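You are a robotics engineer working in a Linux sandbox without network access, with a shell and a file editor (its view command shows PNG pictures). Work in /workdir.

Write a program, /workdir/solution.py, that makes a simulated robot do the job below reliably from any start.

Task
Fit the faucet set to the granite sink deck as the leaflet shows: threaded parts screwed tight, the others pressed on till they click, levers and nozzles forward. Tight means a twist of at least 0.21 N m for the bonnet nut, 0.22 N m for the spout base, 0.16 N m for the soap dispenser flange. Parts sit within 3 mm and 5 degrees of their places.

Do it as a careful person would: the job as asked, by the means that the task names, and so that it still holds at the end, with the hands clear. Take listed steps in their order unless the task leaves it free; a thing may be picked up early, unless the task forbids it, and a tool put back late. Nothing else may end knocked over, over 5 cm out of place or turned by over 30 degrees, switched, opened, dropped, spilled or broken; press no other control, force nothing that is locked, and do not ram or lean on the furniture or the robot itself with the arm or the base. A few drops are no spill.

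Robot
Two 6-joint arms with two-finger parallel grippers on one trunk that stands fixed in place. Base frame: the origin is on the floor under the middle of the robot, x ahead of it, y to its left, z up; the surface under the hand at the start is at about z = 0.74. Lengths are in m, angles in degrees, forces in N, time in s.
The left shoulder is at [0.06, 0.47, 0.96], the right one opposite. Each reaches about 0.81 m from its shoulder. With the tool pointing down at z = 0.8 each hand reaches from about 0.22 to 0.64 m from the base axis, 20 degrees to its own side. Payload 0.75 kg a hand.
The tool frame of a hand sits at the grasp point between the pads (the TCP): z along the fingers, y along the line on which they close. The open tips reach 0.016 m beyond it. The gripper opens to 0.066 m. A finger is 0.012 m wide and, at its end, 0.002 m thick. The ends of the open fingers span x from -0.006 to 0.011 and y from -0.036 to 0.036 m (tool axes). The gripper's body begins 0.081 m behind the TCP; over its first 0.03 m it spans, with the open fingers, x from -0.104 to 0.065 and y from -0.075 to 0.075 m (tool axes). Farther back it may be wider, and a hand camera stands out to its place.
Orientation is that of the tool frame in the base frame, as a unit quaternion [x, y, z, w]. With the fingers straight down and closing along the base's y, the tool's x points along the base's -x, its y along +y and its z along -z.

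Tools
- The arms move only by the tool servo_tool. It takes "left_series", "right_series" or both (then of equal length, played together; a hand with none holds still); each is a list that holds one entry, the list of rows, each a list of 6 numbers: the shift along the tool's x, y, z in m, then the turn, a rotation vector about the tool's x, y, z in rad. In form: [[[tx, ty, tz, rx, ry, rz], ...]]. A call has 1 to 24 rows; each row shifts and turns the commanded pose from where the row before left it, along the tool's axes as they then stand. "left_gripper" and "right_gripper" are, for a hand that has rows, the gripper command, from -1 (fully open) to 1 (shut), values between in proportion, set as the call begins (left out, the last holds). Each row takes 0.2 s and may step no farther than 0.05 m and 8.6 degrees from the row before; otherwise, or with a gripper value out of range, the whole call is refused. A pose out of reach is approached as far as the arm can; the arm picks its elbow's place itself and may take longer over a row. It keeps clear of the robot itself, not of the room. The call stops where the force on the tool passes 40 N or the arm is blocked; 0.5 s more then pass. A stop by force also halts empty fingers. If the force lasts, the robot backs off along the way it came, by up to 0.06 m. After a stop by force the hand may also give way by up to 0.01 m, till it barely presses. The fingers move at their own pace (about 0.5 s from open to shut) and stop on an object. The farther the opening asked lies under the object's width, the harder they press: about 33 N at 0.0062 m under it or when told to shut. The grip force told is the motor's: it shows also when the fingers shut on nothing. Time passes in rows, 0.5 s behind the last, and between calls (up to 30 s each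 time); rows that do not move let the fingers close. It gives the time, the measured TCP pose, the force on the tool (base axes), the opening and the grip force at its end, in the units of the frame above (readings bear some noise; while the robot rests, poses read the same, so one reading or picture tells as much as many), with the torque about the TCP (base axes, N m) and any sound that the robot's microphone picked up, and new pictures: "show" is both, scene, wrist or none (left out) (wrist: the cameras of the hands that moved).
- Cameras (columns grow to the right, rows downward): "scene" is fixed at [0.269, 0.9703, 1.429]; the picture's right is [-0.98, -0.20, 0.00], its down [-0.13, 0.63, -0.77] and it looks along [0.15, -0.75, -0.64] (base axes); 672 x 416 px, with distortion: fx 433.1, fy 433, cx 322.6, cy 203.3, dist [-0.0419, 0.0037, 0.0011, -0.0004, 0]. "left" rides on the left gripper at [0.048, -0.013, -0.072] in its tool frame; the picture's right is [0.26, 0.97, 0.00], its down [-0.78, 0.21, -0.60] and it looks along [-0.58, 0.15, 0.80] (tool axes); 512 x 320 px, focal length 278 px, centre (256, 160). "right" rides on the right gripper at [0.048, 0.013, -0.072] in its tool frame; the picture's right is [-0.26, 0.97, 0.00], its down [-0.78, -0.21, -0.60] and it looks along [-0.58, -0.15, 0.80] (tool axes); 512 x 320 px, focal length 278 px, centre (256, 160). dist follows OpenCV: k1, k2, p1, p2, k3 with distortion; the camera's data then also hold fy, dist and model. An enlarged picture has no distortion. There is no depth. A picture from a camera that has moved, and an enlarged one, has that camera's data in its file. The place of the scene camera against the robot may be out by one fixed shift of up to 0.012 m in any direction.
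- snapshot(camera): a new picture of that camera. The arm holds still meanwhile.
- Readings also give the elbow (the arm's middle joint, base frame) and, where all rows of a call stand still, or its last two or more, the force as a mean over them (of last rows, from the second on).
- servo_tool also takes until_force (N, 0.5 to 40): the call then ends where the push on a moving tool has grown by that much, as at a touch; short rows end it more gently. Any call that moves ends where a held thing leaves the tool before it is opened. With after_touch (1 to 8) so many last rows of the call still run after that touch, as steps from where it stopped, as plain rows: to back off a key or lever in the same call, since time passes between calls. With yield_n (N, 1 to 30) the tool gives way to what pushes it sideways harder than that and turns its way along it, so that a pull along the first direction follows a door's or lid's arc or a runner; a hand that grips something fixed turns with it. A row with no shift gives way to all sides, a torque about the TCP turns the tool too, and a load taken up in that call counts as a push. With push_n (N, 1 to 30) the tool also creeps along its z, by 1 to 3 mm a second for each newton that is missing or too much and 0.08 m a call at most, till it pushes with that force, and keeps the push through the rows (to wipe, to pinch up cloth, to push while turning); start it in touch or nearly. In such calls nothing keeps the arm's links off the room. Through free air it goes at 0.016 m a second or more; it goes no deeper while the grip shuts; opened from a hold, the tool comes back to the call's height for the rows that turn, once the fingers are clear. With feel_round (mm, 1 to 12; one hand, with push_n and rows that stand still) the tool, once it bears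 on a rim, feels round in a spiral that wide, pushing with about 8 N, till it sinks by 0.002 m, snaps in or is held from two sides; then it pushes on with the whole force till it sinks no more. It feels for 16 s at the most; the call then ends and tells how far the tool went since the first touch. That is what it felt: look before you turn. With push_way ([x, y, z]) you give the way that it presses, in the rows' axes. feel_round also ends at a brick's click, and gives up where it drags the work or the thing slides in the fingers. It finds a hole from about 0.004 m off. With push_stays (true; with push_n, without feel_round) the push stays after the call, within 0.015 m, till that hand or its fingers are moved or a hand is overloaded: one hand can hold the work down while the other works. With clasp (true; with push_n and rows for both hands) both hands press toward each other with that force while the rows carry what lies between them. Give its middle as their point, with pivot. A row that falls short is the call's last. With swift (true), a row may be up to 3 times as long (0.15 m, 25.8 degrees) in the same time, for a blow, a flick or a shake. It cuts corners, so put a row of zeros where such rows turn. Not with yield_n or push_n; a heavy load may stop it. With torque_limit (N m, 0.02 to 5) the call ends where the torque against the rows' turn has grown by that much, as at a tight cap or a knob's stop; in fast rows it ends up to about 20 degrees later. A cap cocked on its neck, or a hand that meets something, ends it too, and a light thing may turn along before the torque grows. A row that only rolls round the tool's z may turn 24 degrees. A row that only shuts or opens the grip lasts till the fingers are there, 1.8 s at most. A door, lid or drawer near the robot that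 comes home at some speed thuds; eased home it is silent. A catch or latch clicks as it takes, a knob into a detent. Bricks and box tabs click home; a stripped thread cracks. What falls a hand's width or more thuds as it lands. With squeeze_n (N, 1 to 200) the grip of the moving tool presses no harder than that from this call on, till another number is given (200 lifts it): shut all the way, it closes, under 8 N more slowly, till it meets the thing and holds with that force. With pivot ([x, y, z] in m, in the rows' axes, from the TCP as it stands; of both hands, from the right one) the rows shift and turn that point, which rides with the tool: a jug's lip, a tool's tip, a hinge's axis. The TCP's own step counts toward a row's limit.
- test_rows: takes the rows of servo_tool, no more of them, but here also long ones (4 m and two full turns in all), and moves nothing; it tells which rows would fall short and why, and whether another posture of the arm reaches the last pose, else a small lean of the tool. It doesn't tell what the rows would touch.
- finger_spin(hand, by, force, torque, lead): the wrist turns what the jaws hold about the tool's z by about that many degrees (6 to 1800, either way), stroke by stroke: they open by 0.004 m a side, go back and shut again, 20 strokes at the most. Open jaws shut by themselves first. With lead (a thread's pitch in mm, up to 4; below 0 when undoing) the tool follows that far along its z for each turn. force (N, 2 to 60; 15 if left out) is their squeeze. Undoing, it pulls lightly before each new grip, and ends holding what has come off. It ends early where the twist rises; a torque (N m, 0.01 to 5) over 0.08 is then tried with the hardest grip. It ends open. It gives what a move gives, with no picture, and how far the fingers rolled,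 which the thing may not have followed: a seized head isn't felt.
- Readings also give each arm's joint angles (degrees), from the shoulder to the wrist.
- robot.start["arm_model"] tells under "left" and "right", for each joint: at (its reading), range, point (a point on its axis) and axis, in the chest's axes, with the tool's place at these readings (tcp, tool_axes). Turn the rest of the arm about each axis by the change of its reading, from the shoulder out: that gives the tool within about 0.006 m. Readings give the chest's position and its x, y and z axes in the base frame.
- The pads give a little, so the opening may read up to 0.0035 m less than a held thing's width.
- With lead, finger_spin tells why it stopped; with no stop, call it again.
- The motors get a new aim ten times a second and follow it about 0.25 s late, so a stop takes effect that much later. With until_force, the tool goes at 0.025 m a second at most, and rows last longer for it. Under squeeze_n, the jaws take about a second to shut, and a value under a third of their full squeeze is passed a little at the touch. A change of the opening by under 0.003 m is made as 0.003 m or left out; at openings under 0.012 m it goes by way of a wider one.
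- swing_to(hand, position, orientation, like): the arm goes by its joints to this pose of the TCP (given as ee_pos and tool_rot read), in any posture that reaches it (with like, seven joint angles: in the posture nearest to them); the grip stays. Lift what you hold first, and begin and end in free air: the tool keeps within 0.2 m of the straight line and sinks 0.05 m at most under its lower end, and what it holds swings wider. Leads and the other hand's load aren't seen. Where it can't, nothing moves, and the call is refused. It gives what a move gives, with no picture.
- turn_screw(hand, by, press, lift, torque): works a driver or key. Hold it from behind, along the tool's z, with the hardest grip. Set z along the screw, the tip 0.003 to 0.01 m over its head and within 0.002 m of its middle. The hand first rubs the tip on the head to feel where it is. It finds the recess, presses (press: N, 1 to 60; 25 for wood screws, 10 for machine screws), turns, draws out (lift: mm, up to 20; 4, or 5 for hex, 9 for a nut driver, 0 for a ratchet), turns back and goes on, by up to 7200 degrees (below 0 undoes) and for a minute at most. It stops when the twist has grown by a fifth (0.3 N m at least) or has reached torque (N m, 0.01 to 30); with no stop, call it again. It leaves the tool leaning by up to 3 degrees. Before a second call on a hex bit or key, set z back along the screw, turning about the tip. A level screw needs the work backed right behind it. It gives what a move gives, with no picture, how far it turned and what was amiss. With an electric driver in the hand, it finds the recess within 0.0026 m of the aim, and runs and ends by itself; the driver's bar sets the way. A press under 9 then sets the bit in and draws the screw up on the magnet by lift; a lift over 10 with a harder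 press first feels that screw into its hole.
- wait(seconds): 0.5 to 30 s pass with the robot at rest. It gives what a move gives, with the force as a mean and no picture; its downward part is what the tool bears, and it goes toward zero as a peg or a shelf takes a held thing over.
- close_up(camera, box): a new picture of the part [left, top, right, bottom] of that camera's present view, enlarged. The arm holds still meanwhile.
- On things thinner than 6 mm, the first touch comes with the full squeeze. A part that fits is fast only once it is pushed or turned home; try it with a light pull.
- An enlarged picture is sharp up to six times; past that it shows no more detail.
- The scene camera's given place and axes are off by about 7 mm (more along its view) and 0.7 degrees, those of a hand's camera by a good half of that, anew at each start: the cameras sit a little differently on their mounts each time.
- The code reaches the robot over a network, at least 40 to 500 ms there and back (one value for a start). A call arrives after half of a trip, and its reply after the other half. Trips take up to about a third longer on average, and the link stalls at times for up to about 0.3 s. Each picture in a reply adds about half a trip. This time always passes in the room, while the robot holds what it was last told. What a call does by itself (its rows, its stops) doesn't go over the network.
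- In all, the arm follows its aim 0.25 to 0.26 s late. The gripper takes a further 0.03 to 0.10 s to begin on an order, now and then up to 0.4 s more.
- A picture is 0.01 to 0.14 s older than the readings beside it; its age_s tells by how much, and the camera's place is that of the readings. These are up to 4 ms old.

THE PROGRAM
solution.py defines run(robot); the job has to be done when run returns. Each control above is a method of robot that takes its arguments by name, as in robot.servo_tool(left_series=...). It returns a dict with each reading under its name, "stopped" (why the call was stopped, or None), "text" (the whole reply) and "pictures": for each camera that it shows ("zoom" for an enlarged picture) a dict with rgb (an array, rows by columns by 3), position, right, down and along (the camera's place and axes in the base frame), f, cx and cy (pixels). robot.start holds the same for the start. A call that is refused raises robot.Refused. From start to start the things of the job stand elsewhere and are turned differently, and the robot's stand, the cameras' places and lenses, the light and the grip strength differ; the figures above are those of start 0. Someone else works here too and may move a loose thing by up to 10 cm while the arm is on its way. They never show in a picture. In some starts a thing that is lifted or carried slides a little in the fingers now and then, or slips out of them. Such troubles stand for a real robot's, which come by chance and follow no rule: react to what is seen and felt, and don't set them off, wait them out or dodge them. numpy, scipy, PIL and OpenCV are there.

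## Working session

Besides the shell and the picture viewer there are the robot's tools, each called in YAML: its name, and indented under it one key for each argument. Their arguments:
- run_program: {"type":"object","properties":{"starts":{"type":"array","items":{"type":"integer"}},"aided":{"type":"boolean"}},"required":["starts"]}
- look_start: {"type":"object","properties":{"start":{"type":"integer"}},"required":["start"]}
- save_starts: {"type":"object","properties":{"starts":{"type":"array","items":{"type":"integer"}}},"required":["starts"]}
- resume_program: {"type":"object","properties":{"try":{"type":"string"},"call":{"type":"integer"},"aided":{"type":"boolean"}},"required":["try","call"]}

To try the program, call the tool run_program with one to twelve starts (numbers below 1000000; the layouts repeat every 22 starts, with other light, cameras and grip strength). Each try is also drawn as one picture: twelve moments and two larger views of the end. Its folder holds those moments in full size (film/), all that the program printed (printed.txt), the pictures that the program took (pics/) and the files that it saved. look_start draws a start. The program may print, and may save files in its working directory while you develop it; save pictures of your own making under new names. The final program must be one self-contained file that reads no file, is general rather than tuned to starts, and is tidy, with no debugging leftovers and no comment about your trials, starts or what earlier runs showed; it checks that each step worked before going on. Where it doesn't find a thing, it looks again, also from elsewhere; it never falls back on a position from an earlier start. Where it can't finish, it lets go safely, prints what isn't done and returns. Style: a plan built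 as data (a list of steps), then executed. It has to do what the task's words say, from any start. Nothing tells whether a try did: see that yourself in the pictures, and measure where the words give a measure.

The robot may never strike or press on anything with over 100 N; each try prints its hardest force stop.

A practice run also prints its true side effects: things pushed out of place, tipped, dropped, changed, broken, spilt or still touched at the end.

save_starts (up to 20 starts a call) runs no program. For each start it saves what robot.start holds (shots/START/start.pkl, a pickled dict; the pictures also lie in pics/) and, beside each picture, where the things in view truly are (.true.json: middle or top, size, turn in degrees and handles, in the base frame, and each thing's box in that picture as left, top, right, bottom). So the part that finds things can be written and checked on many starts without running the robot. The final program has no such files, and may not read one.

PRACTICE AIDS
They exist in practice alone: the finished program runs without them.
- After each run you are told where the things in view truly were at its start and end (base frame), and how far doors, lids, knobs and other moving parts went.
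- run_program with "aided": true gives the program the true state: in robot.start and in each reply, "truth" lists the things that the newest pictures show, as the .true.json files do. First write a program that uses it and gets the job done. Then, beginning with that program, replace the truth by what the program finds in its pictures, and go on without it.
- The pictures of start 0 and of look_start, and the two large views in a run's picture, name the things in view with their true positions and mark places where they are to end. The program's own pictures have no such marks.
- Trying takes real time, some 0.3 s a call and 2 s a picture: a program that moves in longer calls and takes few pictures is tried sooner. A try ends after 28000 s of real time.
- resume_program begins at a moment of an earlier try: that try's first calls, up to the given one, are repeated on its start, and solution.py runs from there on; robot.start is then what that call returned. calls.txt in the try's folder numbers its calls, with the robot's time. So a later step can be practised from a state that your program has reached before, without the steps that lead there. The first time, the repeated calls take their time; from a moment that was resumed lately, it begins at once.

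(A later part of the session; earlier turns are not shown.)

run_program:
  starts: [97,105,66,64,100,85,51,59,67,68,70,80]

```text
start 97: the program ran to its end; ended at 2584 s after 1248 calls; force stops 1, the hardest at 45 N; side effects: none; picture: runs/044_start97/film.png
truly, at the start (base frame, m): granite sink deck middle [0.605, 0.065, 0.791], turned -90.0 degrees; red faucet cartridge middle [0.567, -0.302, 0.796], turned -88.0 degrees; handle escutcheon middle [0.336, 0.316, 0.758], turned 128.0 degrees; blue faucet cartridge middle [0.569, -0.358, 0.796], turned -88.0 degrees; handle escutcheon middle [0.338, -0.155, 0.758], turned -29.0 degrees; spout gasket middle [0.451, -0.335, 0.787], turned -88.0 degrees; soap pump middle [0.688, -0.33, 0.748], turned 139.0 degrees; side sprayer middle [0.438, 0.283, 0.755], turned 22.0 degrees; bonnet nut middle [0.426, 0.247, 0.748], turned 169.0 degrees; hot lever handle middle [0.536, 0.334, 0.756], turned -90.0 degrees; red index button middle [0.511, -0.304, 0.779], turned -88.0 degrees; bonnet nut middle [0.475, -0.065, 0.748], turned -138.0 degrees; cold lever handle middle [0.297, -0.022, 0.756], turned -179.0 degrees; blue index button middle [0.513, -0.36, 0.779], turned -88.0 degrees; spout base middle [0.49, 0.141, 0.76], turned 45.0 degrees; gooseneck spout middle [0.63, 0.436, 0.848], turned -95.0 degrees
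truly, at the end (base frame, m): granite sink deck middle [0.604, 0.065, 0.791], turned -90.0 degrees; handle escutcheon middle [0.604, 0.185, 0.826], turned -128.0 degrees; handle escutcheon middle [0.604, 0.024, 0.826], turned -13.0 degrees; spout gasket middle [0.603, 0.105, 0.809], turned 70.0 degrees; soap pump middle [0.604, -0.135, 0.819], turned 155.0 degrees; side sprayer middle [0.599, -0.055, 0.86], turned -88.0 degrees; hot lever handle middle [0.58, 0.184, 0.861], turned -88.0 degrees; red index button middle [0.604, 0.185, 0.879], turned 168.0 degrees; cold lever handle middle [0.58, 0.025, 0.861], turned -89.0 degrees; blue index button middle [0.605, 0.025, 0.879], turned -69.0 degrees; spout base middle [0.604, 0.105, 0.831], turned 9.0 degrees; gooseneck spout middle [0.55, 0.105, 0.923], turned -90.0 degrees; soap dispenser flange middle [0.605, -0.135, 0.82], turned -27.0 degrees; soap pump head middle [0.584, -0.134, 0.858], turned -92.0 degrees; sprayer holder middle [0.605, -0.055, 0.814], turned -89.0 degrees; air gap cover middle [0.604, 0.265, 0.837], turned -52.0 degrees
gasket fitted at the spout stud
blue cartridge fitted at the cold valve
red cartridge fitted at the hot valve
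spout base fitted at the spout stud
nut fitted at the cold valve
nut fitted at the hot valve
escutcheon fitted at the cold valve
escutcheon fitted at the hot valve
cold lever fitted at the cold valve
hot lever fitted at the hot valve
blue button fitted at the cold valve
red button fitted at the hot valve
cap fitted at the air gap body
cover fitted at the air gap body
flange fitted at the soap stud
holder fitted at the sprayer hole
pump fitted at the soap stud
pump head fitted at the soap stud
sprayer fitted at the sprayer hole
spout fitted at the spout stud

start 105: the program ran to its end; ended at 2501 s after 1234 calls; force stops 1, the hardest at 46 N; side effects: none; picture: runs/044_start105/film.png
truly, at the start (base frame, m): granite sink deck middle [0.505, 0.065, 0.791], turned -90.0 degrees; red faucet cartridge middle [0.547, -0.229, 0.796], turned -84.0 degrees; handle escutcheon middle [0.603, 0.513, 0.758], turned 162.0 degrees; blue faucet cartridge middle [0.552, -0.285, 0.796], turned -84.0 degrees; handle escutcheon middle [0.332, -0.314, 0.758], turned 72.0 degrees; spout gasket middle [0.433, -0.269, 0.787], turned -84.0 degrees; soap pump middle [0.405, -0.405, 0.748], turned 97.0 degrees; side sprayer middle [0.253, 0.41, 0.747], turned -71.0 degrees; bonnet nut middle [0.275, 0.256, 0.748], turned -74.0 degrees; hot lever handle middle [0.355, 0.272, 0.756], turned 32.0 degrees; red index button middle [0.491, -0.235, 0.779], turned -84.0 degrees; bonnet nut middle [0.407, 0.156, 0.748], turned 169.0 degrees; cold lever handle middle [0.34, -0.011, 0.756], turned -34.0 degrees; blue index button middle [0.497, -0.29, 0.779], turned -84.0 degrees; spout base middle [0.277, 0.172, 0.76], turned -68.0 degrees; gooseneck spout middle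 [0.495, 0.405, 0.848], turned -91.0 degrees
truly, at the end (base frame, m): granite sink deck middle [0.505, 0.065, 0.791], turned -90.0 degrees; handle escutcheon middle [0.505, 0.185, 0.826], turned 117.0 degrees; handle escutcheon middle [0.504, 0.024, 0.826], turned 163.0 degrees; side sprayer middle [0.499, -0.055, 0.86], turned -90.0 degrees; hot lever handle middle [0.48, 0.185, 0.861], turned -91.0 degrees; red index button middle [0.505, 0.185, 0.879], turned -100.0 degrees; cold lever handle middle [0.48, 0.025, 0.861], turned -90.0 degrees; blue index button middle [0.505, 0.025, 0.879], turned -1.0 degrees; spout base middle [0.505, 0.105, 0.831], turned 20.0 degrees; gooseneck spout middle [0.451, 0.105, 0.923], turned -90.0 degrees; soap dispenser flange middle [0.505, -0.135, 0.82], turned 137.0 degrees; soap pump head middle [0.484, -0.137, 0.858], turned -85.0 degrees; sprayer holder middle [0.505, -0.055, 0.814], turned 91.0 degrees; air gap cover middle [0.505, 0.265, 0.837], turned 61.0 degrees
gasket: the gasket does not go on
gasket fitted at the spout stud
blue cartridge fitted at the cold valve
red cartridge fitted at the hot valve
spout base fitted at the spout stud
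nut fitted at the cold valve
nut fitted at the hot valve
escutcheon fitted at the cold valve
escutcheon fitted at the hot valve
cold lever fitted at the cold valve
hot lever fitted at the hot valve
blue button fitted at the cold valve
red button fitted at the hot valve
cap fitted at the air gap body
cover fitted at the air gap body
flange fitted at the soap stud
holder fitted at the sprayer hole
pump fitted at the soap stud
pump head fitted at the soap stud
sprayer fitted at the sprayer hole
spout fitted at the spout stud

start 66: the program ran to its end; ended at 3146 s after 1378 calls; force stops 1, the hardest at 40 N; side effects: none; picture: runs/044_start66/film.png
truly, at the start (base frame, m): granite sink deck middle [0.615, 0.182, 0.791], turned 91.0 degrees; red faucet cartridge middle [0.498, -0.139, 0.796], turned -86.0 degrees; handle escutcheon middle [0.33, 0.446, 0.758], turned -55.0 degrees; blue faucet cartridge middle [0.502, -0.195, 0.796], turned -86.0 degrees; handle escutcheon middle [0.309, -0.009, 0.758], turned 180.0 degrees; spout gasket middle [0.383, -0.175, 0.787], turned -86.0 degrees; side sprayer middle [0.343, 0.552, 0.754], turned 39.0 degrees; bonnet nut middle [0.482, 0.012, 0.748], turned 140.0 degrees; hot lever handle middle [0.41, 0.395, 0.756], turned 167.0 degrees; red index button middle [0.442, -0.143, 0.779], turned -86.0 degrees; bonnet nut middle [0.378, 0.0, 0.748], turned -85.0 degrees; cold lever handle middle [0.455, 0.124, 0.756], turned 143.0 degrees; blue index button middle [0.446, -0.199, 0.779], turned -86.0 degrees; spout base middle [0.368, 0.254, 0.76], turned 39.0 degrees; gooseneck spout middle [0.585, 0.524, 0.848], turned -88.0 degrees; soap dispenser flange middle [0.423, -0.065, 0.752],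 turned -88.0 degrees
truly, at the end (base frame, m): granite sink deck middle [0.574, 0.178, 0.791], turned 76.0 degrees; handle escutcheon middle [0.583, 0.218, 0.826], turned 7.0 degrees; handle escutcheon middle [0.545, 0.061, 0.826], turned -78.0 degrees; spout gasket middle [0.563, 0.139, 0.809], turned -120.0 degrees; side sprayer middle [0.61, 0.293, 0.86], turned 77.0 degrees; hot lever handle middle [0.568, 0.056, 0.861], turned 76.0 degrees; red index button middle [0.544, 0.062, 0.879], turned -100.0 degrees; cold lever handle middle [0.607, 0.211, 0.861], turned 75.0 degrees; blue index button middle [0.583, 0.217, 0.879], turned -98.0 degrees; spout base middle [0.564, 0.139, 0.831], turned 123.0 degrees; gooseneck spout middle [0.616, 0.126, 0.923], turned 76.0 degrees; soap dispenser flange middle [0.623, 0.372, 0.82], turned -71.0 degrees; soap pump head middle [0.644, 0.367, 0.858], turned 77.0 degrees; sprayer holder middle [0.603, 0.294, 0.814], turned -104.0 degrees; air gap cover middle [0.525, -0.016, 0.837], turned -93.0 degrees
gasket: the gasket is not in the fingers
gasket: the gasket is not in the fingers
gasket fitted at the spout stud
blue cartridge fitted at the cold valve
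red cartridge fitted at the hot valve
spout base fitted at the spout stud
nut fitted at the cold valve
nut fitted at the hot valve
escutcheon fitted at the cold valve
escutcheon fitted at the hot valve
cold lever fitted at the cold valve
hot lever fitted at the hot valve
blue button fitted at the cold valve
red button fitted at the hot valve
cap fitted at the air gap body
cover fitted at the air gap body
flange fitted at the soap stud
holder: the holder does not go in
holder fitted at the sprayer hole
pump fitted at the soap stud
pump head fitted at the soap stud
sprayer fitted at the sprayer hole
spout fitted at the spout stud

start 64: the program ran to its end; ended at 3266 s after 1428 calls; force stops 2, the hardest at 40 N; side effects: none; picture: runs/044_start64/film.png
truly, at the start (base frame, m): granite sink deck middle [0.555, 0.065, 0.791], turned -90.0 degrees; red faucet cartridge middle [0.539, -0.243, 0.796], turned -87.0 degrees; handle escutcheon middle [0.395, 0.293, 0.758], turned -104.0 degrees; blue faucet cartridge middle [0.542, -0.299, 0.796], turned -87.0 degrees; handle escutcheon middle [0.432, 0.07, 0.758], turned 121.0 degrees; spout gasket middle [0.424, -0.277, 0.787], turned -87.0 degrees; soap pump middle [0.683, -0.401, 0.748], turned 131.0 degrees; side sprayer middle [0.587, 0.346, 0.787], turned 106.0 degrees; bonnet nut middle [0.321, 0.104, 0.748], turned -10.0 degrees; hot lever handle middle [0.369, 0.378, 0.756], turned -98.0 degrees; red index button middle [0.483, -0.246, 0.779], turned -87.0 degrees; bonnet nut middle [0.466, 0.268, 0.748], turned -174.0 degrees; cold lever handle middle [0.425, 0.191, 0.756], turned 113.0 degrees; blue index button middle [0.486, -0.302, 0.779], turned -87.0 degrees; spout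 base middle [0.406, -0.013, 0.76], turned 76.0 degrees; gooseneck spout middle [0.635, 0.426, 0.848], turned -98.0 degrees
truly, at the end (base frame, m): granite sink deck middle [0.55, 0.075, 0.791], turned -89.0 degrees; handle escutcheon middle [0.547, 0.194, 0.826], turned 149.0 degrees; handle escutcheon middle [0.55, 0.035, 0.826], turned 72.0 degrees; soap pump middle [0.555, -0.125, 0.819], turned 128.0 degrees; side sprayer middle [0.547, -0.045, 0.86], turned -90.0 degrees; hot lever handle middle [0.523, 0.195, 0.861], turned -90.0 degrees; red index button middle [0.548, 0.195, 0.879], turned 2.0 degrees; cold lever handle middle [0.526, 0.035, 0.861], turned -89.0 degrees; blue index button middle [0.551, 0.035, 0.878], turned 21.0 degrees; spout base middle [0.549, 0.115, 0.831], turned 63.0 degrees; gooseneck spout middle [0.495, 0.115, 0.923], turned -90.0 degrees; soap dispenser flange middle [0.555, -0.125, 0.82], turned 157.0 degrees; soap pump head middle [0.533, -0.126, 0.858], turned -88.0 degrees; sprayer holder middle [0.553, -0.045, 0.814], turned 140.0 degrees; air gap cover middle [0.546, 0.275, 0.837], turned 16.0 degrees
gasket: the station is out of reach with the gasket as it lies
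gasket: the gasket is not in the fingers
gasket fitted at the spout stud
blue cartridge fitted at the cold valve
red cartridge fitted at the hot valve
spout base fitted at the spout stud
nut fitted at the cold valve
nut fitted at the hot valve
escutcheon fitted at the cold valve
escutcheon fitted at the hot valve
cold lever fitted at the cold valve
hot lever fitted at the hot valve
blue button fitted at the cold valve
red button fitted at the hot valve
cap fitted at the air gap body
cover fitted at the air gap body
flange fitted at the soap stud
holder fitted at the sprayer hole
pump fitted at the soap stud
pump head fitted at the soap stud
sprayer: the sprayer is not where it was
sprayer fitted at the sprayer hole
spout fitted at the spout stud

start 100: the program ran to its end; ended at 3336 s after 1392 calls; force stops 0; side effects: none; picture: runs/044_start100/film.png
truly, at the start (base frame, m): granite sink deck middle [0.555, -0.085, 0.791], turned -90.0 degrees; red faucet cartridge middle [0.558, -0.44, 0.796], turned -91.0 degrees; handle escutcheon middle [0.439, -0.115, 0.758], turned 168.0 degrees; blue faucet cartridge middle [0.557, -0.496, 0.796], turned -91.0 degrees; handle escutcheon middle [0.337, -0.23, 0.758], turned 118.0 degrees; spout gasket middle [0.441, -0.466, 0.787], turned -91.0 degrees; soap pump middle [0.659, -0.287, 0.748], turned -161.0 degrees; side sprayer middle [0.58, 0.227, 0.754], turned 135.0 degrees; bonnet nut middle [0.338, 0.064, 0.748], turned 96.0 degrees; hot lever handle middle [0.447, 0.137, 0.756], turned 3.0 degrees; red index button middle [0.502, -0.439, 0.779], turned -91.0 degrees; bonnet nut middle [0.656, -0.067, 0.748], turned 127.0 degrees; cold lever handle middle [0.411, -0.215, 0.756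], turned -11.0 degrees; blue index button middle [0.501, -0.495, 0.779], turned -91.0 degrees; spout base middle [0.311, 0.269, 0.76], turned -94.0 degrees; gooseneck spout middle [0.524, 0.296, 0.848], turned -89.0 degrees
truly, at the end (base frame, m): granite sink deck middle [0.53, -0.091, 0.791], turned -99.0 degrees; handle escutcheon middle [0.547, 0.028, 0.826], turned 149.0 degrees; handle escutcheon middle [0.523, -0.131, 0.826], turned -14.0 degrees; soap pump middle [0.501, -0.289, 0.819], turned -143.0 degrees; side sprayer middle [0.506, -0.209, 0.86], turned -101.0 degrees; hot lever handle middle [0.523, 0.031, 0.861], turned -98.0 degrees; red index button middle [0.548, 0.028, 0.879], turned 13.0 degrees; cold lever handle middle [0.5, -0.128, 0.861], turned -97.0 degrees; blue index button middle [0.524, -0.131, 0.879], turned -94.0 degrees; spout base middle [0.536, -0.052, 0.831], turned 149.0 degrees; gooseneck spout middle [0.482, -0.044, 0.923], turned -98.0 degrees; soap dispenser flange middle [0.5, -0.289, 0.82], turned -142.0 degrees; sprayer holder middle [0.512, -0.21, 0.814], turned 120.0 degrees; air gap cover middle [0.56, 0.107, 0.837], turned 5.0 degrees
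gasket: the gasket is not in the fingers
gasket fitted at the spout stud
blue cartridge fitted at the cold valve
red cartridge fitted at the hot valve
spout base fitted at the spout stud
nut fitted at the cold valve
nut fitted at the hot valve
escutcheon fitted at the cold valve
escutcheon fitted at the hot valve
cold lever fitted at the cold valve
hot lever fitted at the hot valve
blue button fitted at the cold valve
red button fitted at the hot valve
cap fitted at the air gap body
cover fitted at the air gap body
flange fitted at the soap stud
holder fitted at the sprayer hole
pump: the pump lies badly in the fingers
pump fitted at the soap stud
pump head fitted at the soap stud
sprayer fitted at the sprayer hole
spout fitted at the spout stud

start 85: the program ran to its end; ended at 3454 s after 1433 calls; force stops 2, the hardest at 41 N; side effects: none; picture: runs/044_start85/film.png
truly, at the start (base frame, m): granite sink deck middle [0.588, -0.041, 0.791], turned -94.0 degrees; red faucet cartridge middle [0.507, -0.333, 0.796], turned -85.0 degrees; handle escutcheon middle [0.369, 0.171, 0.758], turned -179.0 degrees; blue faucet cartridge middle [0.512, -0.389, 0.796], turned -85.0 degrees; handle escutcheon middle [0.343, -0.14, 0.758], turned -164.0 degrees; spout gasket middle [0.393, -0.371, 0.787], turned -85.0 degrees; soap pump middle [0.738, -0.425, 0.748], turned -49.0 degrees; side sprayer middle [0.459, 0.147, 0.754], turned -127.0 degrees; bonnet nut middle [0.365, 0.264, 0.748], turned 151.0 degrees; hot lever handle middle [0.377, -0.04, 0.756], turned 168.0 degrees; red index button middle [0.451, -0.338, 0.779], turned -85.0 degrees; bonnet nut middle [0.425, -0.255, 0.748], turned -109.0 degrees; cold lever handle middle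 [0.445, -0.148, 0.756], turned -178.0 degrees; blue index button middle [0.456, -0.394, 0.779], turned -85.0 degrees; spout base middle [0.312, -0.067, 0.76], turned -1.0 degrees; gooseneck spout middle [0.615, 0.283, 0.848], turned -86.0 degrees
truly, at the end (base frame, m): granite sink deck middle [0.548, -0.034, 0.791], turned -80.0 degrees; handle escutcheon middle [0.529, 0.084, 0.826], turned 125.0 degrees; handle escutcheon middle [0.554, -0.074, 0.826], turned -71.0 degrees; spout gasket middle [0.541, 0.004, 0.809], turned 4.0 degrees; soap pump middle [0.582, -0.232, 0.819], turned 170.0 degrees; side sprayer middle [0.562, -0.153, 0.86], turned -81.0 degrees; hot lever handle middle [0.504, 0.08, 0.861], turned -80.0 degrees; red index button middle [0.528, 0.084, 0.879], turned 172.0 degrees; cold lever handle middle [0.53, -0.079, 0.861], turned -80.0 degrees; spout base middle [0.541, 0.005, 0.831], turned 88.0 degrees; gooseneck spout middle [0.488, -0.003, 0.923], turned -81.0 degrees; soap dispenser flange middle [0.582, -0.231, 0.82], turned 125.0 degrees; soap pump head middle [0.561, -0.235, 0.858], turned -79.0 degrees; sprayer holder middle [0.568, -0.153, 0.814], turned -140.0 degrees; air gap cover middle [0.514, 0.163, 0.837], turned -163.0 degrees
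gasket: the gasket is not in the fingers
gasket: the deck can't be found
gasket: the gasket is not in the fingers
gasket fitted at the spout stud
blue cartridge fitted at the cold valve
red cartridge fitted at the hot valve
spout base fitted at the spout stud
nut fitted at the cold valve
nut fitted at the hot valve
escutcheon fitted at the cold valve
escutcheon fitted at the hot valve
cold lever fitted at the cold valve
hot lever fitted at the hot valve
blue button fitted at the cold valve
red button fitted at the hot valve
cap fitted at the air gap body
cover fitted at the air gap body
flange fitted at the soap stud
holder fitted at the sprayer hole
pump fitted at the soap stud
pump head fitted at the soap stud
sprayer fitted at the sprayer hole
spout fitted at the spout stud

start 51: the program ran to its end; ended at 3633 s after 1498 calls; force stops 1, the hardest at 40 N; side effects: none; picture: runs/044_start51/film.png
truly, at the start (base frame, m): granite sink deck middle [0.598, -0.07, 0.791], turned -92.0 degrees; red faucet cartridge middle [0.537, -0.352, 0.796], turned -90.0 degrees; handle escutcheon middle [0.383, 0.26, 0.758], turned 81.0 degrees; blue faucet cartridge middle [0.537, -0.408, 0.796], turned -90.0 degrees; handle escutcheon middle [0.392, -0.275, 0.758], turned 164.0 degrees; spout gasket middle [0.42, -0.38, 0.787], turned -90.0 degrees; soap pump middle [0.589, -0.492, 0.748], turned 167.0 degrees; side sprayer middle [0.358, 0.375, 0.754], turned -3.0 degrees; bonnet nut middle [0.338, 0.187, 0.748], turned -24.0 degrees; hot lever handle middle [0.471, 0.449, 0.756], turned -169.0 degrees; red index button middle [0.481, -0.352, 0.779], turned -90.0 degrees; bonnet nut middle [0.37, -0.111, 0.748], turned -99.0 degrees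; cold lever handle middle [0.459, -0.131, 0.756], turned -10.0 degrees; blue index button middle [0.481, -0.408, 0.779], turned -90.0 degrees; spout base middle [0.365, 0.107, 0.76], turned 90.0 degrees; gooseneck spout middle [0.597, 0.267, 0.848], turned -83.0 degrees
truly, at the end (base frame, m): granite sink deck middle [0.557, -0.069, 0.791], turned -77.0 degrees; handle escutcheon middle [0.531, 0.048, 0.826], turned -177.0 degrees; handle escutcheon middle [0.565, -0.108, 0.826], turned -86.0 degrees; soap pump middle [0.601, -0.263, 0.819], turned 163.0 degrees; side sprayer middle [0.577, -0.186, 0.86], turned -78.0 degrees; hot lever handle middle [0.507, 0.043, 0.861], turned -77.0 degrees; cold lever handle middle [0.542, -0.113, 0.861], turned -78.0 degrees; blue index button middle [0.566, -0.108, 0.879], turned -121.0 degrees; spout base middle [0.548, -0.03, 0.831], turned 108.0 degrees; gooseneck spout middle [0.495, -0.041, 0.923], turned -78.0 degrees; soap dispenser flange middle [0.601, -0.264, 0.82], turned -59.0 degrees; soap pump head middle [0.58, -0.269, 0.858], turned -76.0 degrees; sprayer holder middle [0.583, -0.186, 0.814], turned -100.0 degrees
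gasket: the gasket is not in the fingers
gasket: the gasket does not go on
gasket: the gasket is not in the fingers
gasket: the gasket is not in the fingers
gasket fitted at the spout stud
blue cartridge fitted at the cold valve
red cartridge fitted at the hot valve
spout base fitted at the spout stud
nut fitted at the cold valve
nut fitted at the hot valve
escutcheon fitted at the cold valve
escutcheon fitted at the hot valve
cold lever fitted at the cold valve
hot lever fitted at the hot valve
blue button fitted at the cold valve
red button fitted at the hot valve
cap fitted at the air gap body
cover fitted at the air gap body
flange fitted at the soap stud
holder fitted at the sprayer hole
pump fitted at the soap stud
pump head fitted at the soap stud
sprayer fitted at the sprayer hole
spout fitted at the spout stud

start 59: the program ran to its end; ended at 2766 s after 1193 calls; force stops 1, the hardest at 40 N; side effects: none; picture: runs/044_start59/film.png
truly, at the start (base frame, m): granite sink deck middle [0.555, 0.06, 0.791], turned -90.0 degrees; red faucet cartridge middle [0.531, -0.264, 0.796], turned -101.0 degrees; handle escutcheon middle [0.339, 0.318, 0.758], turned 45.0 degrees; blue faucet cartridge middle [0.52, -0.319, 0.796], turned -101.0 degrees; handle escutcheon middle [0.363, -0.16, 0.758], turned -4.0 degrees; spout gasket middle [0.411, -0.269, 0.787], turned -101.0 degrees; soap pump middle [0.733, -0.299, 0.748], turned 156.0 degrees; side sprayer middle [0.518, 0.53, 0.754], turned -61.0 degrees; bonnet nut middle [0.349, 0.248, 0.748], turned -97.0 degrees; hot lever handle middle [0.429, 0.281, 0.756], turned -19.0 degrees; red index button middle [0.476, -0.253, 0.779], turned -101.0 degrees; bonnet nut middle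 [0.31, 0.178, 0.748], turned -29.0 degrees; cold lever handle middle [0.44, -0.006, 0.756], turned -41.0 degrees; blue index button middle [0.465, -0.308, 0.779], turned -101.0 degrees; spout base middle [0.381, 0.166, 0.76], turned 17.0 degrees; gooseneck spout middle [0.544, 0.41, 0.848], turned -90.0 degrees
truly, at the end (base frame, m): granite sink deck middle [0.555, 0.061, 0.791], turned -90.0 degrees; handle escutcheon middle [0.554, 0.181, 0.826], turned -5.0 degrees; handle escutcheon middle [0.556, 0.021, 0.826], turned 72.0 degrees; soap pump middle [0.554, -0.139, 0.819], turned -160.0 degrees; side sprayer middle [0.548, -0.059, 0.86], turned -92.0 degrees; hot lever handle middle [0.53, 0.18, 0.861], turned -89.0 degrees; red index button middle [0.555, 0.181, 0.879], turned -32.0 degrees; cold lever handle middle [0.53, 0.021, 0.861], turned -91.0 degrees; blue index button middle [0.555, 0.021, 0.879], turned -157.0 degrees; spout base middle [0.555, 0.101, 0.831], turned -27.0 degrees; gooseneck spout middle [0.5, 0.1, 0.923], turned -90.0 degrees; soap dispenser flange middle [0.554, -0.139, 0.82], turned 16.0 degrees; soap pump head middle [0.533, -0.139, 0.858], turned -91.0 degrees; sprayer holder middle [0.555, -0.059, 0.814], turned 2.0 degrees; air gap cover middle [0.555, 0.261, 0.837], turned -152.0 degrees
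gasket fitted at the spout stud
blue cartridge fitted at the cold valve
red cartridge fitted at the hot valve
spout base fitted at the spout stud
nut fitted at the cold valve
nut fitted at the hot valve
escutcheon fitted at the cold valve
escutcheon fitted at the hot valve
cold lever fitted at the cold valve
hot lever fitted at the hot valve
blue button fitted at the cold valve
red button fitted at the hot valve
cap fitted at the air gap body
cover fitted at the air gap body
flange fitted at the soap stud
holder fitted at the sprayer hole
pump fitted at the soap stud
pump head fitted at the soap stud
sprayer: out of reach
sprayer fitted at the sprayer hole
spout fitted at the spout stud

start 67: the program ran to its end; ended at 2606 s after 1014 calls; force stops 1, the hardest at 41 N; side effects: none; picture: runs/044_start67/film.png
truly, at the start (base frame, m): granite sink deck middle [0.626, 0.106, 0.791], turned -91.0 degrees; red faucet cartridge middle [0.556, -0.235, 0.796], turned -91.0 degrees; handle escutcheon middle [0.396, 0.408, 0.758], turned 118.0 degrees; blue faucet cartridge middle [0.555, -0.291, 0.796], turned -91.0 degrees; handle escutcheon middle [0.435, -0.36, 0.758], turned -175.0 degrees; spout gasket middle [0.439, -0.26, 0.787], turned -91.0 degrees; soap pump middle [0.735, -0.301, 0.748], turned -171.0 degrees; side sprayer middle [0.478, 0.211, 0.754], turned -79.0 degrees; bonnet nut middle [0.366, 0.273, 0.748], turned -64.0 degrees; hot lever handle middle [0.489, 0.269, 0.756], turned -88.0 degrees; red index button middle [0.5, -0.233, 0.779], turned -91.0 degrees; bonnet nut middle [0.501, 0.094, 0.748], turned 143.0 degrees; cold lever handle middle [0.4, -0.049, 0.756], turned -63.0 degrees; blue index button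 middle [0.499, -0.289, 0.779], turned -91.0 degrees; spout base middle [0.455, -0.155, 0.76], turned 161.0 degrees; gooseneck spout middle [0.676, 0.423, 0.848], turned -90.0 degrees
truly, at the end (base frame, m): granite sink deck middle [0.624, 0.107, 0.791], turned -91.0 degrees; handle escutcheon middle [0.624, 0.067, 0.826], turned 5.0 degrees; blue faucet cartridge middle [0.623, 0.068, 0.837], turned -177.0 degrees; handle escutcheon middle [0.627, 0.227, 0.826], turned -58.0 degrees; soap pump middle [0.735, -0.301, 0.748], turned -171.0 degrees; side sprayer middle [0.478, 0.211, 0.754], turned -79.0 degrees; hot lever handle middle [0.602, 0.228, 0.861], turned -92.0 degrees; red index button middle [0.505, -0.233, 0.779], turned -93.0 degrees; cold lever handle middle [0.528, 0.111, 0.756], turned -35.0 degrees; blue index button middle [0.542, 0.131, 0.773], turned -149.0 degrees; spout base middle [0.625, 0.147, 0.831], turned 175.0 degrees; gooseneck spout middle [0.676, 0.423, 0.848], turned -90.0 degrees; soap dispenser flange middle [0.37, -0.157, 0.752], turned -172.0 degrees; soap pump head middle [0.391, 0.201, 0.751], turned -3.0 degrees; sprayer holder middle [0.578, -0.374, 0.76], turned 176.0 degrees; air gap cap middle [0.488, 0.375, 0.749], turned 88.0 degrees
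gasket: the gasket is not in the fingers
gasket: the gasket is not in the fingers
gasket fitted at the spout stud
blue cartridge fitted at the cold valve
red cartridge fitted at the hot valve
spout base fitted at the spout stud
nut fitted at the cold valve
nut fitted at the hot valve
escutcheon fitted at the cold valve
escutcheon fitted at the hot valve
cold lever fitted at the cold valve
hot lever fitted at the hot valve
blue button: the deck is not where it was
blue button: the blue button is not where it was
blue button: there is no way to get at the blue button
blue button: there is no way to get at the blue button
blue button: there is no way to get at the blue button
blue button: there is no way to get at the blue button
blue button: there is no way to get at the blue button
blue button: there is no way to get at the blue button

start 68: the program ran to its end; ended at 2217 s after 994 calls; force stops 0; side effects: none; picture: runs/044_start68/film.png
truly, at the start (base frame, m): granite sink deck middle [0.553, 0.005, 0.791], turned -90.0 degrees; red faucet cartridge middle [0.579, -0.278, 0.796], turned -90.0 degrees; handle escutcheon middle [0.337, 0.239, 0.758], turned -99.0 degrees; blue faucet cartridge middle [0.579, -0.334, 0.796], turned -90.0 degrees; handle escutcheon middle [0.435, -0.134, 0.758], turned 49.0 degrees; spout gasket middle [0.462, -0.306, 0.787], turned -90.0 degrees; soap pump middle [0.702, -0.457, 0.748], turned -132.0 degrees; side sprayer middle [0.324, 0.335, 0.754], turned 92.0 degrees; bonnet nut middle [0.381, 0.08, 0.748], turned -111.0 degrees; hot lever handle middle [0.519, 0.503, 0.756], turned -163.0 degrees; red index button middle [0.523, -0.278, 0.779], turned -90.0 degrees; bonnet nut middle [0.34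, -0.136, 0.748], turned 109.0 degrees; cold lever handle middle [0.37, -0.415, 0.756], turned 0.0 degrees; blue index button middle [0.523, -0.334, 0.779], turned -90.0 degrees; spout base middle [0.44, 0.186, 0.76], turned -17.0 degrees; gooseneck spout middle [0.557, 0.34, 0.848], turned -91.0 degrees
truly, at the end (base frame, m): granite sink deck middle [0.528, 0.011, 0.791], turned -82.0 degrees; handle escutcheon middle [0.511, 0.129, 0.826], turned 176.0 degrees; handle escutcheon middle [0.533, -0.03, 0.826], turned 140.0 degrees; soap pump middle [0.557, -0.188, 0.819], turned 31.0 degrees; side sprayer middle [0.539, -0.108, 0.86], turned -83.0 degrees; hot lever handle middle [0.486, 0.125, 0.861], turned -81.0 degrees; cold lever handle middle [0.51, -0.032, 0.861], turned -82.0 degrees; blue index button middle [0.534, -0.029, 0.879], turned 20.0 degrees; spout base middle [0.522, 0.05, 0.831], turned -53.0 degrees; gooseneck spout middle [0.468, 0.043, 0.923], turned -82.0 degrees; soap dispenser flange middle [0.557, -0.187, 0.82], turned -160.0 degrees; soap pump head middle [0.536, -0.19, 0.858], turned -82.0 degrees; sprayer holder middle [0.546, -0.108, 0.814], turned 162.0 degrees; air gap cover middle [0.499, 0.208, 0.837], turned -143.0 degrees
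gasket fitted at the spout stud
blue cartridge fitted at the cold valve
red cartridge fitted at the hot valve
spout base fitted at the spout stud
nut fitted at the cold valve
nut fitted at the hot valve
escutcheon fitted at the cold valve
escutcheon fitted at the hot valve
cold lever fitted at the cold valve
hot lever fitted at the hot valve
blue button fitted at the cold valve
red button fitted at the hot valve
cap fitted at the air gap body
cover fitted at the air gap body
flange fitted at the soap stud
holder fitted at the sprayer hole
pump fitted at the soap stud
pump head fitted at the soap stud
sprayer fitted at the sprayer hole
spout fitted at the spout stud

start 70: the program ran to its end; ended at 3484 s after 1349 calls; force stops 0; side effects: none; picture: runs/044_start70/film.png
truly, at the start (base frame, m): granite sink deck middle [0.555, 0.165, 0.791], turned -90.0 degrees; red faucet cartridge middle [0.537, -0.152, 0.796], turned -90.0 degrees; handle escutcheon middle [0.314, 0.493, 0.758], turned 176.0 degrees; blue faucet cartridge middle [0.537, -0.208, 0.796], turned -90.0 degrees; handle escutcheon middle [0.33, -0.099, 0.758], turned -56.0 degrees; spout gasket middle [0.42, -0.18, 0.787], turned -90.0 degrees; soap pump middle [0.625, -0.303, 0.748], turned -112.0 degrees; side sprayer middle [0.377, 0.535, 0.754], turned -156.0 degrees; bonnet nut middle [0.329, 0.414, 0.748], turned -64.0 degrees; hot lever handle middle [0.471, 0.623, 0.756], turned 154.0 degrees; red index button middle [0.481, -0.152, 0.779], turned -90.0 degrees; bonnet nut middle [0.352, 0.04, 0.748], turned 92.0 degrees; cold lever handle middle [0.387, 0.136, 0.756], turned -138.0 degrees; blue index button middle [0.481, -0.208, 0.779], turned -90.0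 degrees; spout base middle [0.414, 0.355, 0.76], turned 148.0 degrees; gooseneck spout middle [0.607, 0.511, 0.848], turned -91.0 degrees
truly, at the end (base frame, m): granite sink deck middle [0.54, 0.145, 0.791], turned -93.0 degrees; handle escutcheon middle [0.545, 0.265, 0.826], turned -167.0 degrees; handle escutcheon middle [0.538, 0.106, 0.826], turned -30.0 degrees; spout gasket middle [0.541, 0.185, 0.809], turned 97.0 degrees; soap pump middle [0.529, -0.055, 0.819], turned 68.0 degrees; side sprayer middle [0.528, 0.026, 0.86], turned -93.0 degrees; hot lever handle middle [0.522, 0.266, 0.861], turned -94.0 degrees; red index button middle [0.546, 0.265, 0.879], turned -13.0 degrees; cold lever handle middle [0.514, 0.107, 0.861], turned -94.0 degrees; blue index button middle [0.538, 0.105, 0.879], turned 160.0 degrees; spout base middle [0.542, 0.185, 0.831], turned -151.0 degrees; gooseneck spout middle [0.488, 0.187, 0.923], turned -93.0 degrees; soap dispenser flange middle [0.53, -0.055, 0.82], turned -39.0 degrees; soap pump head middle [0.508, -0.054, 0.858], turned -93.0 degrees; sprayer holder middle [0.534, 0.025, 0.814], turned 83.0 degrees; air gap cover middle [0.551, 0.345, 0.837], turned 153.0 degrees
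gasket: the gasket is not in the fingers
gasket: the gasket is not in the fingers
gasket: the gasket is not in the fingers
gasket: the gasket is not in the fingers
gasket fitted at the spout stud
blue cartridge fitted at the cold valve
red cartridge fitted at the hot valve
spout base fitted at the spout stud
nut fitted at the cold valve
nut fitted at the hot valve
escutcheon fitted at the cold valve
escutcheon fitted at the hot valve
cold lever fitted at the cold valve
hot lever fitted at the hot valve
blue button fitted at the cold valve
red button fitted at the hot valve
cap fitted at the air gap body
cover fitted at the air gap body
flange fitted at the soap stud
holder fitted at the sprayer hole
pump fitted at the soap stud
pump head fitted at the soap stud
sprayer fitted at the sprayer hole
spout fitted at the spout stud

start 80: the program ran to its end; ended at 2202 s after 1048 calls; force stops 0; side effects: none; picture: runs/044_start80/film.png
truly, at the start (base frame, m): granite sink deck middle [0.528, 0.037, 0.791], turned -92.0 degrees; red faucet cartridge middle [0.487, -0.302, 0.796], turned -90.0 degrees; handle escutcheon middle [0.454, 0.517, 0.758], turned -165.0 degrees; blue faucet cartridge middle [0.487, -0.358, 0.796], turned -90.0 degrees; handle escutcheon middle [0.3, -0.195, 0.758], turned 137.0 degrees; spout gasket middle [0.37, -0.33, 0.787], turned -90.0 degrees; side sprayer middle [0.269, 0.297, 0.754], turned -136.0 degrees; bonnet nut middle [0.381, 0.406, 0.748], turned -87.0 degrees; hot lever handle middle [0.348, 0.244, 0.756], turned 6.0 degrees; red index button middle [0.431, -0.302, 0.779], turned -90.0 degrees; bonnet nut middle [0.291, -0.08, 0.748], turned -8.0 degrees; cold lever handle middle [0.406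, -0.186, 0.756], turned 55.0 degrees; blue index button middle [0.431, -0.358, 0.779], turned -90.0 degrees; spout base middle [0.304, 0.08, 0.76], turned -172.0 degrees; gooseneck spout middle [0.578, 0.4, 0.848], turned -83.0 degrees; soap dispenser flange middle [0.284, -0.298, 0.752], turned -58.0 degrees
truly, at the end (base frame, m): granite sink deck middle [0.527, 0.037, 0.791], turned -92.0 degrees; handle escutcheon middle [0.529, 0.156, 0.826], turned -96.0 degrees; handle escutcheon middle [0.526, -0.004, 0.826], turned 71.0 degrees; side sprayer middle [0.517, -0.083, 0.86], turned -92.0 degrees; hot lever handle middle [0.506, 0.157, 0.861], turned -92.0 degrees; red index button middle [0.531, 0.156, 0.879], turned -80.0 degrees; cold lever handle middle [0.501, -0.003, 0.861], turned -91.0 degrees; blue index button middle [0.526, -0.003, 0.879], turned 13.0 degrees; spout base middle [0.528, 0.076, 0.831], turned 151.0 degrees; gooseneck spout middle [0.474, 0.079, 0.923], turned -93.0 degrees; soap dispenser flange middle [0.521, -0.163, 0.82], turned -87.0 degrees; soap pump head middle [0.5, -0.163, 0.858], turned -92.0 degrees; sprayer holder middle [0.524, -0.083, 0.814], turned 104.0 degrees; air gap cover middle [0.533, 0.236, 0.837], turned 118.0 degrees
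gasket fitted at the spout stud
blue cartridge fitted at the cold valve
red cartridge fitted at the hot valve
spout base fitted at the spout stud
nut fitted at the cold valve
nut fitted at the hot valve
escutcheon fitted at the cold valve
escutcheon fitted at the hot valve
cold lever fitted at the cold valve
hot lever fitted at the hot valve
blue button fitted at the cold valve
red button fitted at the hot valve
cap fitted at the air gap body
cover fitted at the air gap body
flange fitted at the soap stud
holder fitted at the sprayer hole
pump fitted at the soap stud
pump head fitted at the soap stud
sprayer fitted at the sprayer hole
spout fitted at the spout stud
```

```bash
cd /workdir; for n in 97 105 66 64 100 85 51 59 67 68 70 80; do echo "== $n $(grep -h '^LEFT\|^CRASH' runs/044_start$n/steps.txt | cut -c1-30 | tr '\n' ' ') $(grep -h '^LEFT' runs/044_start$n/steps.txt | sed 's/.*\]//')"; done; echo; sed -n '/^STEP 8/,$p' runs/044_start67/steps.txt | cut -c1-200 | head -70
```

```text
== 97 LEFT [] #1246 t 2584 cpu 311 r   #1246 t 2584 cpu 311 real 3503 MB 397
== 105 LEFT [] #1234 t 2501 cpu 247 r   #1234 t 2501 cpu 247 real 3364 MB 401
== 66 LEFT [] #1377 t 3146 cpu 316 r   #1377 t 3146 cpu 316 real 4084 MB 377
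== 64 LEFT [] #1428 t 3266 cpu 551 r   #1428 t 3266 cpu 551 real 4221 MB 396
== 100 LEFT [] #1392 t 3336 cpu 345 r   #1392 t 3336 cpu 345 real 4100 MB 370
== 85 LEFT [] #1433 t 3454 cpu 337 r   #1433 t 3454 cpu 337 real 4209 MB 375
== 51 LEFT [] #1497 t 3633 cpu 323 r   #1497 t 3633 cpu 323 real 4286 MB 372
== 59 LEFT [] #1193 t 2766 cpu 486 r   #1193 t 2766 cpu 486 real 3942 MB 384
== 67 LEFT ['blue button', 'red butt   #1013 t 2606 cpu 302 real 3054 MB 311
== 68 LEFT [] #994 t 2217 cpu 250 re   #994 t 2217 cpu 250 real 3178 MB 376
== 70 LEFT [] #1349 t 3483 cpu 351 r   #1349 t 3483 cpu 351 real 4079 MB 382
== 80 LEFT [] #1048 t 2202 cpu 221 r   #1048 t 2202 cpu 221 real 3099 MB 375

STEP 8 cold lever #668 t1560
  grab #669 l cost 2 grip cold lever 14/9.0 tilt 35 at [396 -44 751]
  enter #685 calls 6 [0.5 0.6]
  check #697 h 0.4 turn 0.2 lean 1
STEP 9 hot lever #697 t1606
  grab #698 l cost 1 grip hot lever 14/9.0 tilt 20 at [480 276 750]
  enter #712 calls 6 [-1.0 0.6]
  check #723 h 0.6 turn -0.9 lean 0
STEP 10 blue button #723 t1653
  grab #725 r cost 5 grip blue button 10/9.0 tilt 15 at [503 -281 774] > [372 -2] lean 0
  grab #742 l cost 2 grip blue button 10/9.0 tilt 35 at [370 1 745]
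  enter #756 calls 4 [0.6 0.2]
  NOT FAST #761
  sighted #766 [-3.9 1.1 1.5] turn [-1.3 0.8 -0.0] rivals 2 0
  STAY #767 False [-4.3 2.1 1.7] lean 1.5
  TROUBLE #771 Lost('the deck is not where it was') < fit mount insert line_up follow_deck
FIND #808 26 missing [] 14 s
STEP 10 blue button #808 t1853
  TROUBLE #812 Lost('the blue button is not where it was') < fit mount aim_at sight
FIND #845 26 missing [] 16 s
  MOVED blue button [557 -229 766] by 369 lean 0
STEP 10 blue button #845 t1990
  TROUBLE #845 Failed('there is no way to get at the blue button') < fit mount next_move with_caution
FIND #877 26 missing [] 14 s
STEP 10 blue button #877 t2106
  TROUBLE #877 Failed('there is no way to get at the blue button') < fit mount next_move with_caution
FIND #910 26 missing [] 15 s
STEP 10 blue button #910 t2219
  TROUBLE #910 Failed('there is no way to get at the blue button') < fit mount next_move with_caution
FIND #944 26 missing [] 16 s
STEP 10 blue button #944 t2340
  TROUBLE #944 Failed('there is no way to get at the blue button') < fit mount next_move with_caution
FIND #977 26 missing [] 12 s
  MOVED blue button [555 -284 766] by 56 lean 0
STEP 10 blue button #977 t2466
  TROUBLE #977 Failed('there is no way to get at the blue button') < fit mount next_move with_caution
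FIND #1009 26 missing [] 15 s
STEP 10 blue button #1009 t2581
  TROUBLE #1009 Failed('there is no way to get at the blue button') < fit mount next_move with_caution
LEFT ['blue button', 'red button', 'cap', 'cover', 'flange', 'holder', 'pump', 'pump head', 'sprayer', 'spout'] #1013 t 2606 cpu 302 real 3054 MB 311
```

```bash
cd /workdir; for n in 105 100; do echo "== $n"; sed -n '/^STEP 17/,/^STEP 18/p' runs/044_start$n/steps.txt | cut -c1-200; done; for n in 51 85 68; do echo "== $n"; sed -n '/^STEP 10/,/^STEP 14/p' runs/044_start$n/steps.txt | grep "STEP\|check" | cut -c1-100 | tr '\n' ';'; echo; done
```

```text
== 105
STEP 17 pump head #1083 t2162
  grab #1087 l cost 4 grip pump head 3/9.0 tilt 10 at [385 96 753] > [361 -13] lean 0
  grab #1105 r cost 0 grip pump head 3/9.0 tilt 15 at [340 -1 754]
  sighted #1121 [3.4 0.3 0.9] turn [-1.0 -2.9 -4.3] rivals 2 0
  enter #1127 calls 5 [-1.0 -1.6]
  check #1137 h -0.2 turn 3.9 lean 1
STEP 18 sprayer #1137 t2268
== 100
STEP 17 pump head #1233 t2939
  grab #1236 l cost 6 grip pump head 3/9.0 tilt 50 at [457 177 752] > [319 59] lean 0
  grab #1257 r cost 1 grip pump head 3/9.0 tilt 10 at [332 34 750]
  enter #1273 calls 5 [-1.6 0.6]
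  check #1281 h 0.6 turn -0.5 lean 1
STEP 18 sprayer #1281 t3055
== 51
STEP 10 blue button #1070 t2537;  check #1096 h -0.4 turn 0.0 lean 1;STEP 11 red button #1096 t2589;  check #1131 h -0.5 turn 0.0 lean 1;  check #1146 h -0.7 turn 0.0 lean 1;STEP 12 cap #1146 t2686;  check #1226 h 2.3 turn 0.0 lean 0;STEP 13 cover #1226 t2933;  check #1250 h -1.5 turn 0.0 lean 1;STEP 14 flange #1250 t2984;
== 85
STEP 10 blue button #919 t2151;  check #950 h -1.9 turn 0.0 lean 1;  check #967 h -1.8 turn 0.0 lean 1;STEP 11 red button #967 t2239;  check #1019 h -0.5 turn 0.0 lean 0;  check #1033 h -1.5 turn 0.0 lean 0;STEP 12 cap #1033 t2363;  check #1114 h 1.7 turn 0.0 lean 0;STEP 13 cover #1114 t2603;  check #1164 h -1.5 turn 0.0 lean 0;STEP 14 flange #1164 t2728;
== 68
STEP 10 blue button #596 t1271;  check #622 h -0.4 turn 0.0 lean 0;STEP 11 red button #622 t1317;  check #662 h -0.2 turn 0.0 lean 0;STEP 12 cap #662 t1392;  check #728 h 2.2 turn 0.0 lean 1;STEP 13 cover #728 t1594;  check #752 h -1.3 turn 0.0 lean 0;STEP 14 flange #752 t1641;
```

```bash
cd /workdir; for n in 51 67 80; do stat -c '%y %n' runs/044_start$n/steps.txt runs/044_start$n/film.png | cut -c12-19,36-; done; grep -n "^74[2-9] \|^75[0-9] \|^76[0-9] \|^77[0-2] \|fit " runs/044_start67/out.txt | awk -F: '{l[NR]=$0} /^[0-9]+:742 /{s=NR} /^[0-9]+:772 /{e=NR} END{for(i=s;i<=e;i++)print l[i]}' | cut -d: -f2- | cut -c1-230; cat tmp/tiles.py | head -20; cat tmp/seg.py | head -12
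```

```text
03:15:33 runs/044_start51/steps.txt
00:00:00 runs/044_start51/film.png
02:55:33 runs/044_start67/steps.txt
00:00:00 runs/044_start67/film.png
02:55:59 runs/044_start80/steps.txt
00:00:00 runs/044_start80/film.png
"""tiles.py RUN FROM TO [size]: wrist/zoom pictures of calls as one sheet"""
import sys;sys.path.insert(0,'dev')
import pickle,cv2,numpy as np
from PIL import Image
d,a,b=sys.argv[1],int(sys.argv[2]),int(sys.argv[3]);W=int(sys.argv[4]) if len(sys.argv)>4 else 370;ims=[];i=-1
with open(f'runs/{d}/log.pkl','rb') as f:
    while i<b:
        try:x=pickle.load(f)
        except EOFError:break
        if x[0]=='note':continue
        i+=1
        if i>=a:
            for c,p in x[2]['pictures'].items():
                im=p['rgb'];im=im if x[1].get('camera',c)=='scene' else im[::-1,::-1]
                s=min(W/im.shape[1],W*.7/im.shape[0]);im=np.ascontiguousarray(cv2.resize(im,None,fx=s,fy=s,interpolation=cv2.INTER_AREA));cv2.putText(im,f'{i} {c}',(3,12),0,.45,(255,255,0),1);ims.append(im)
x=y=h=0;S=np.zeros((6000,1500,3),np.uint8)
for im in ims:
    if x+im.shape[1]>1500:x=0;y+=h+3;h=0
    S[y:y+im.shape[0],x:x+im.shape[1]]=im;x+=im.shape[1]+3;h=max(h,im.shape[0])
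Image.fromarray(S[:y+h]).save(sys.argv[5] if len(sys.argv)>5 else 'tmp/a.png')
import sys,re
d,a,b=sys.argv[1],int(sys.argv[2]),int(sys.argv[3]);w=int(sys.argv[4]) if len(sys.argv)>4 else 170
n=0
for l in open(f'/workdir/runs/{d}/out.txt'):
    m=re.match(r'(\d+) t',l)
    if m:n=int(m[1])
    if a<=n<=b: print(l.rstrip()[:w])
```

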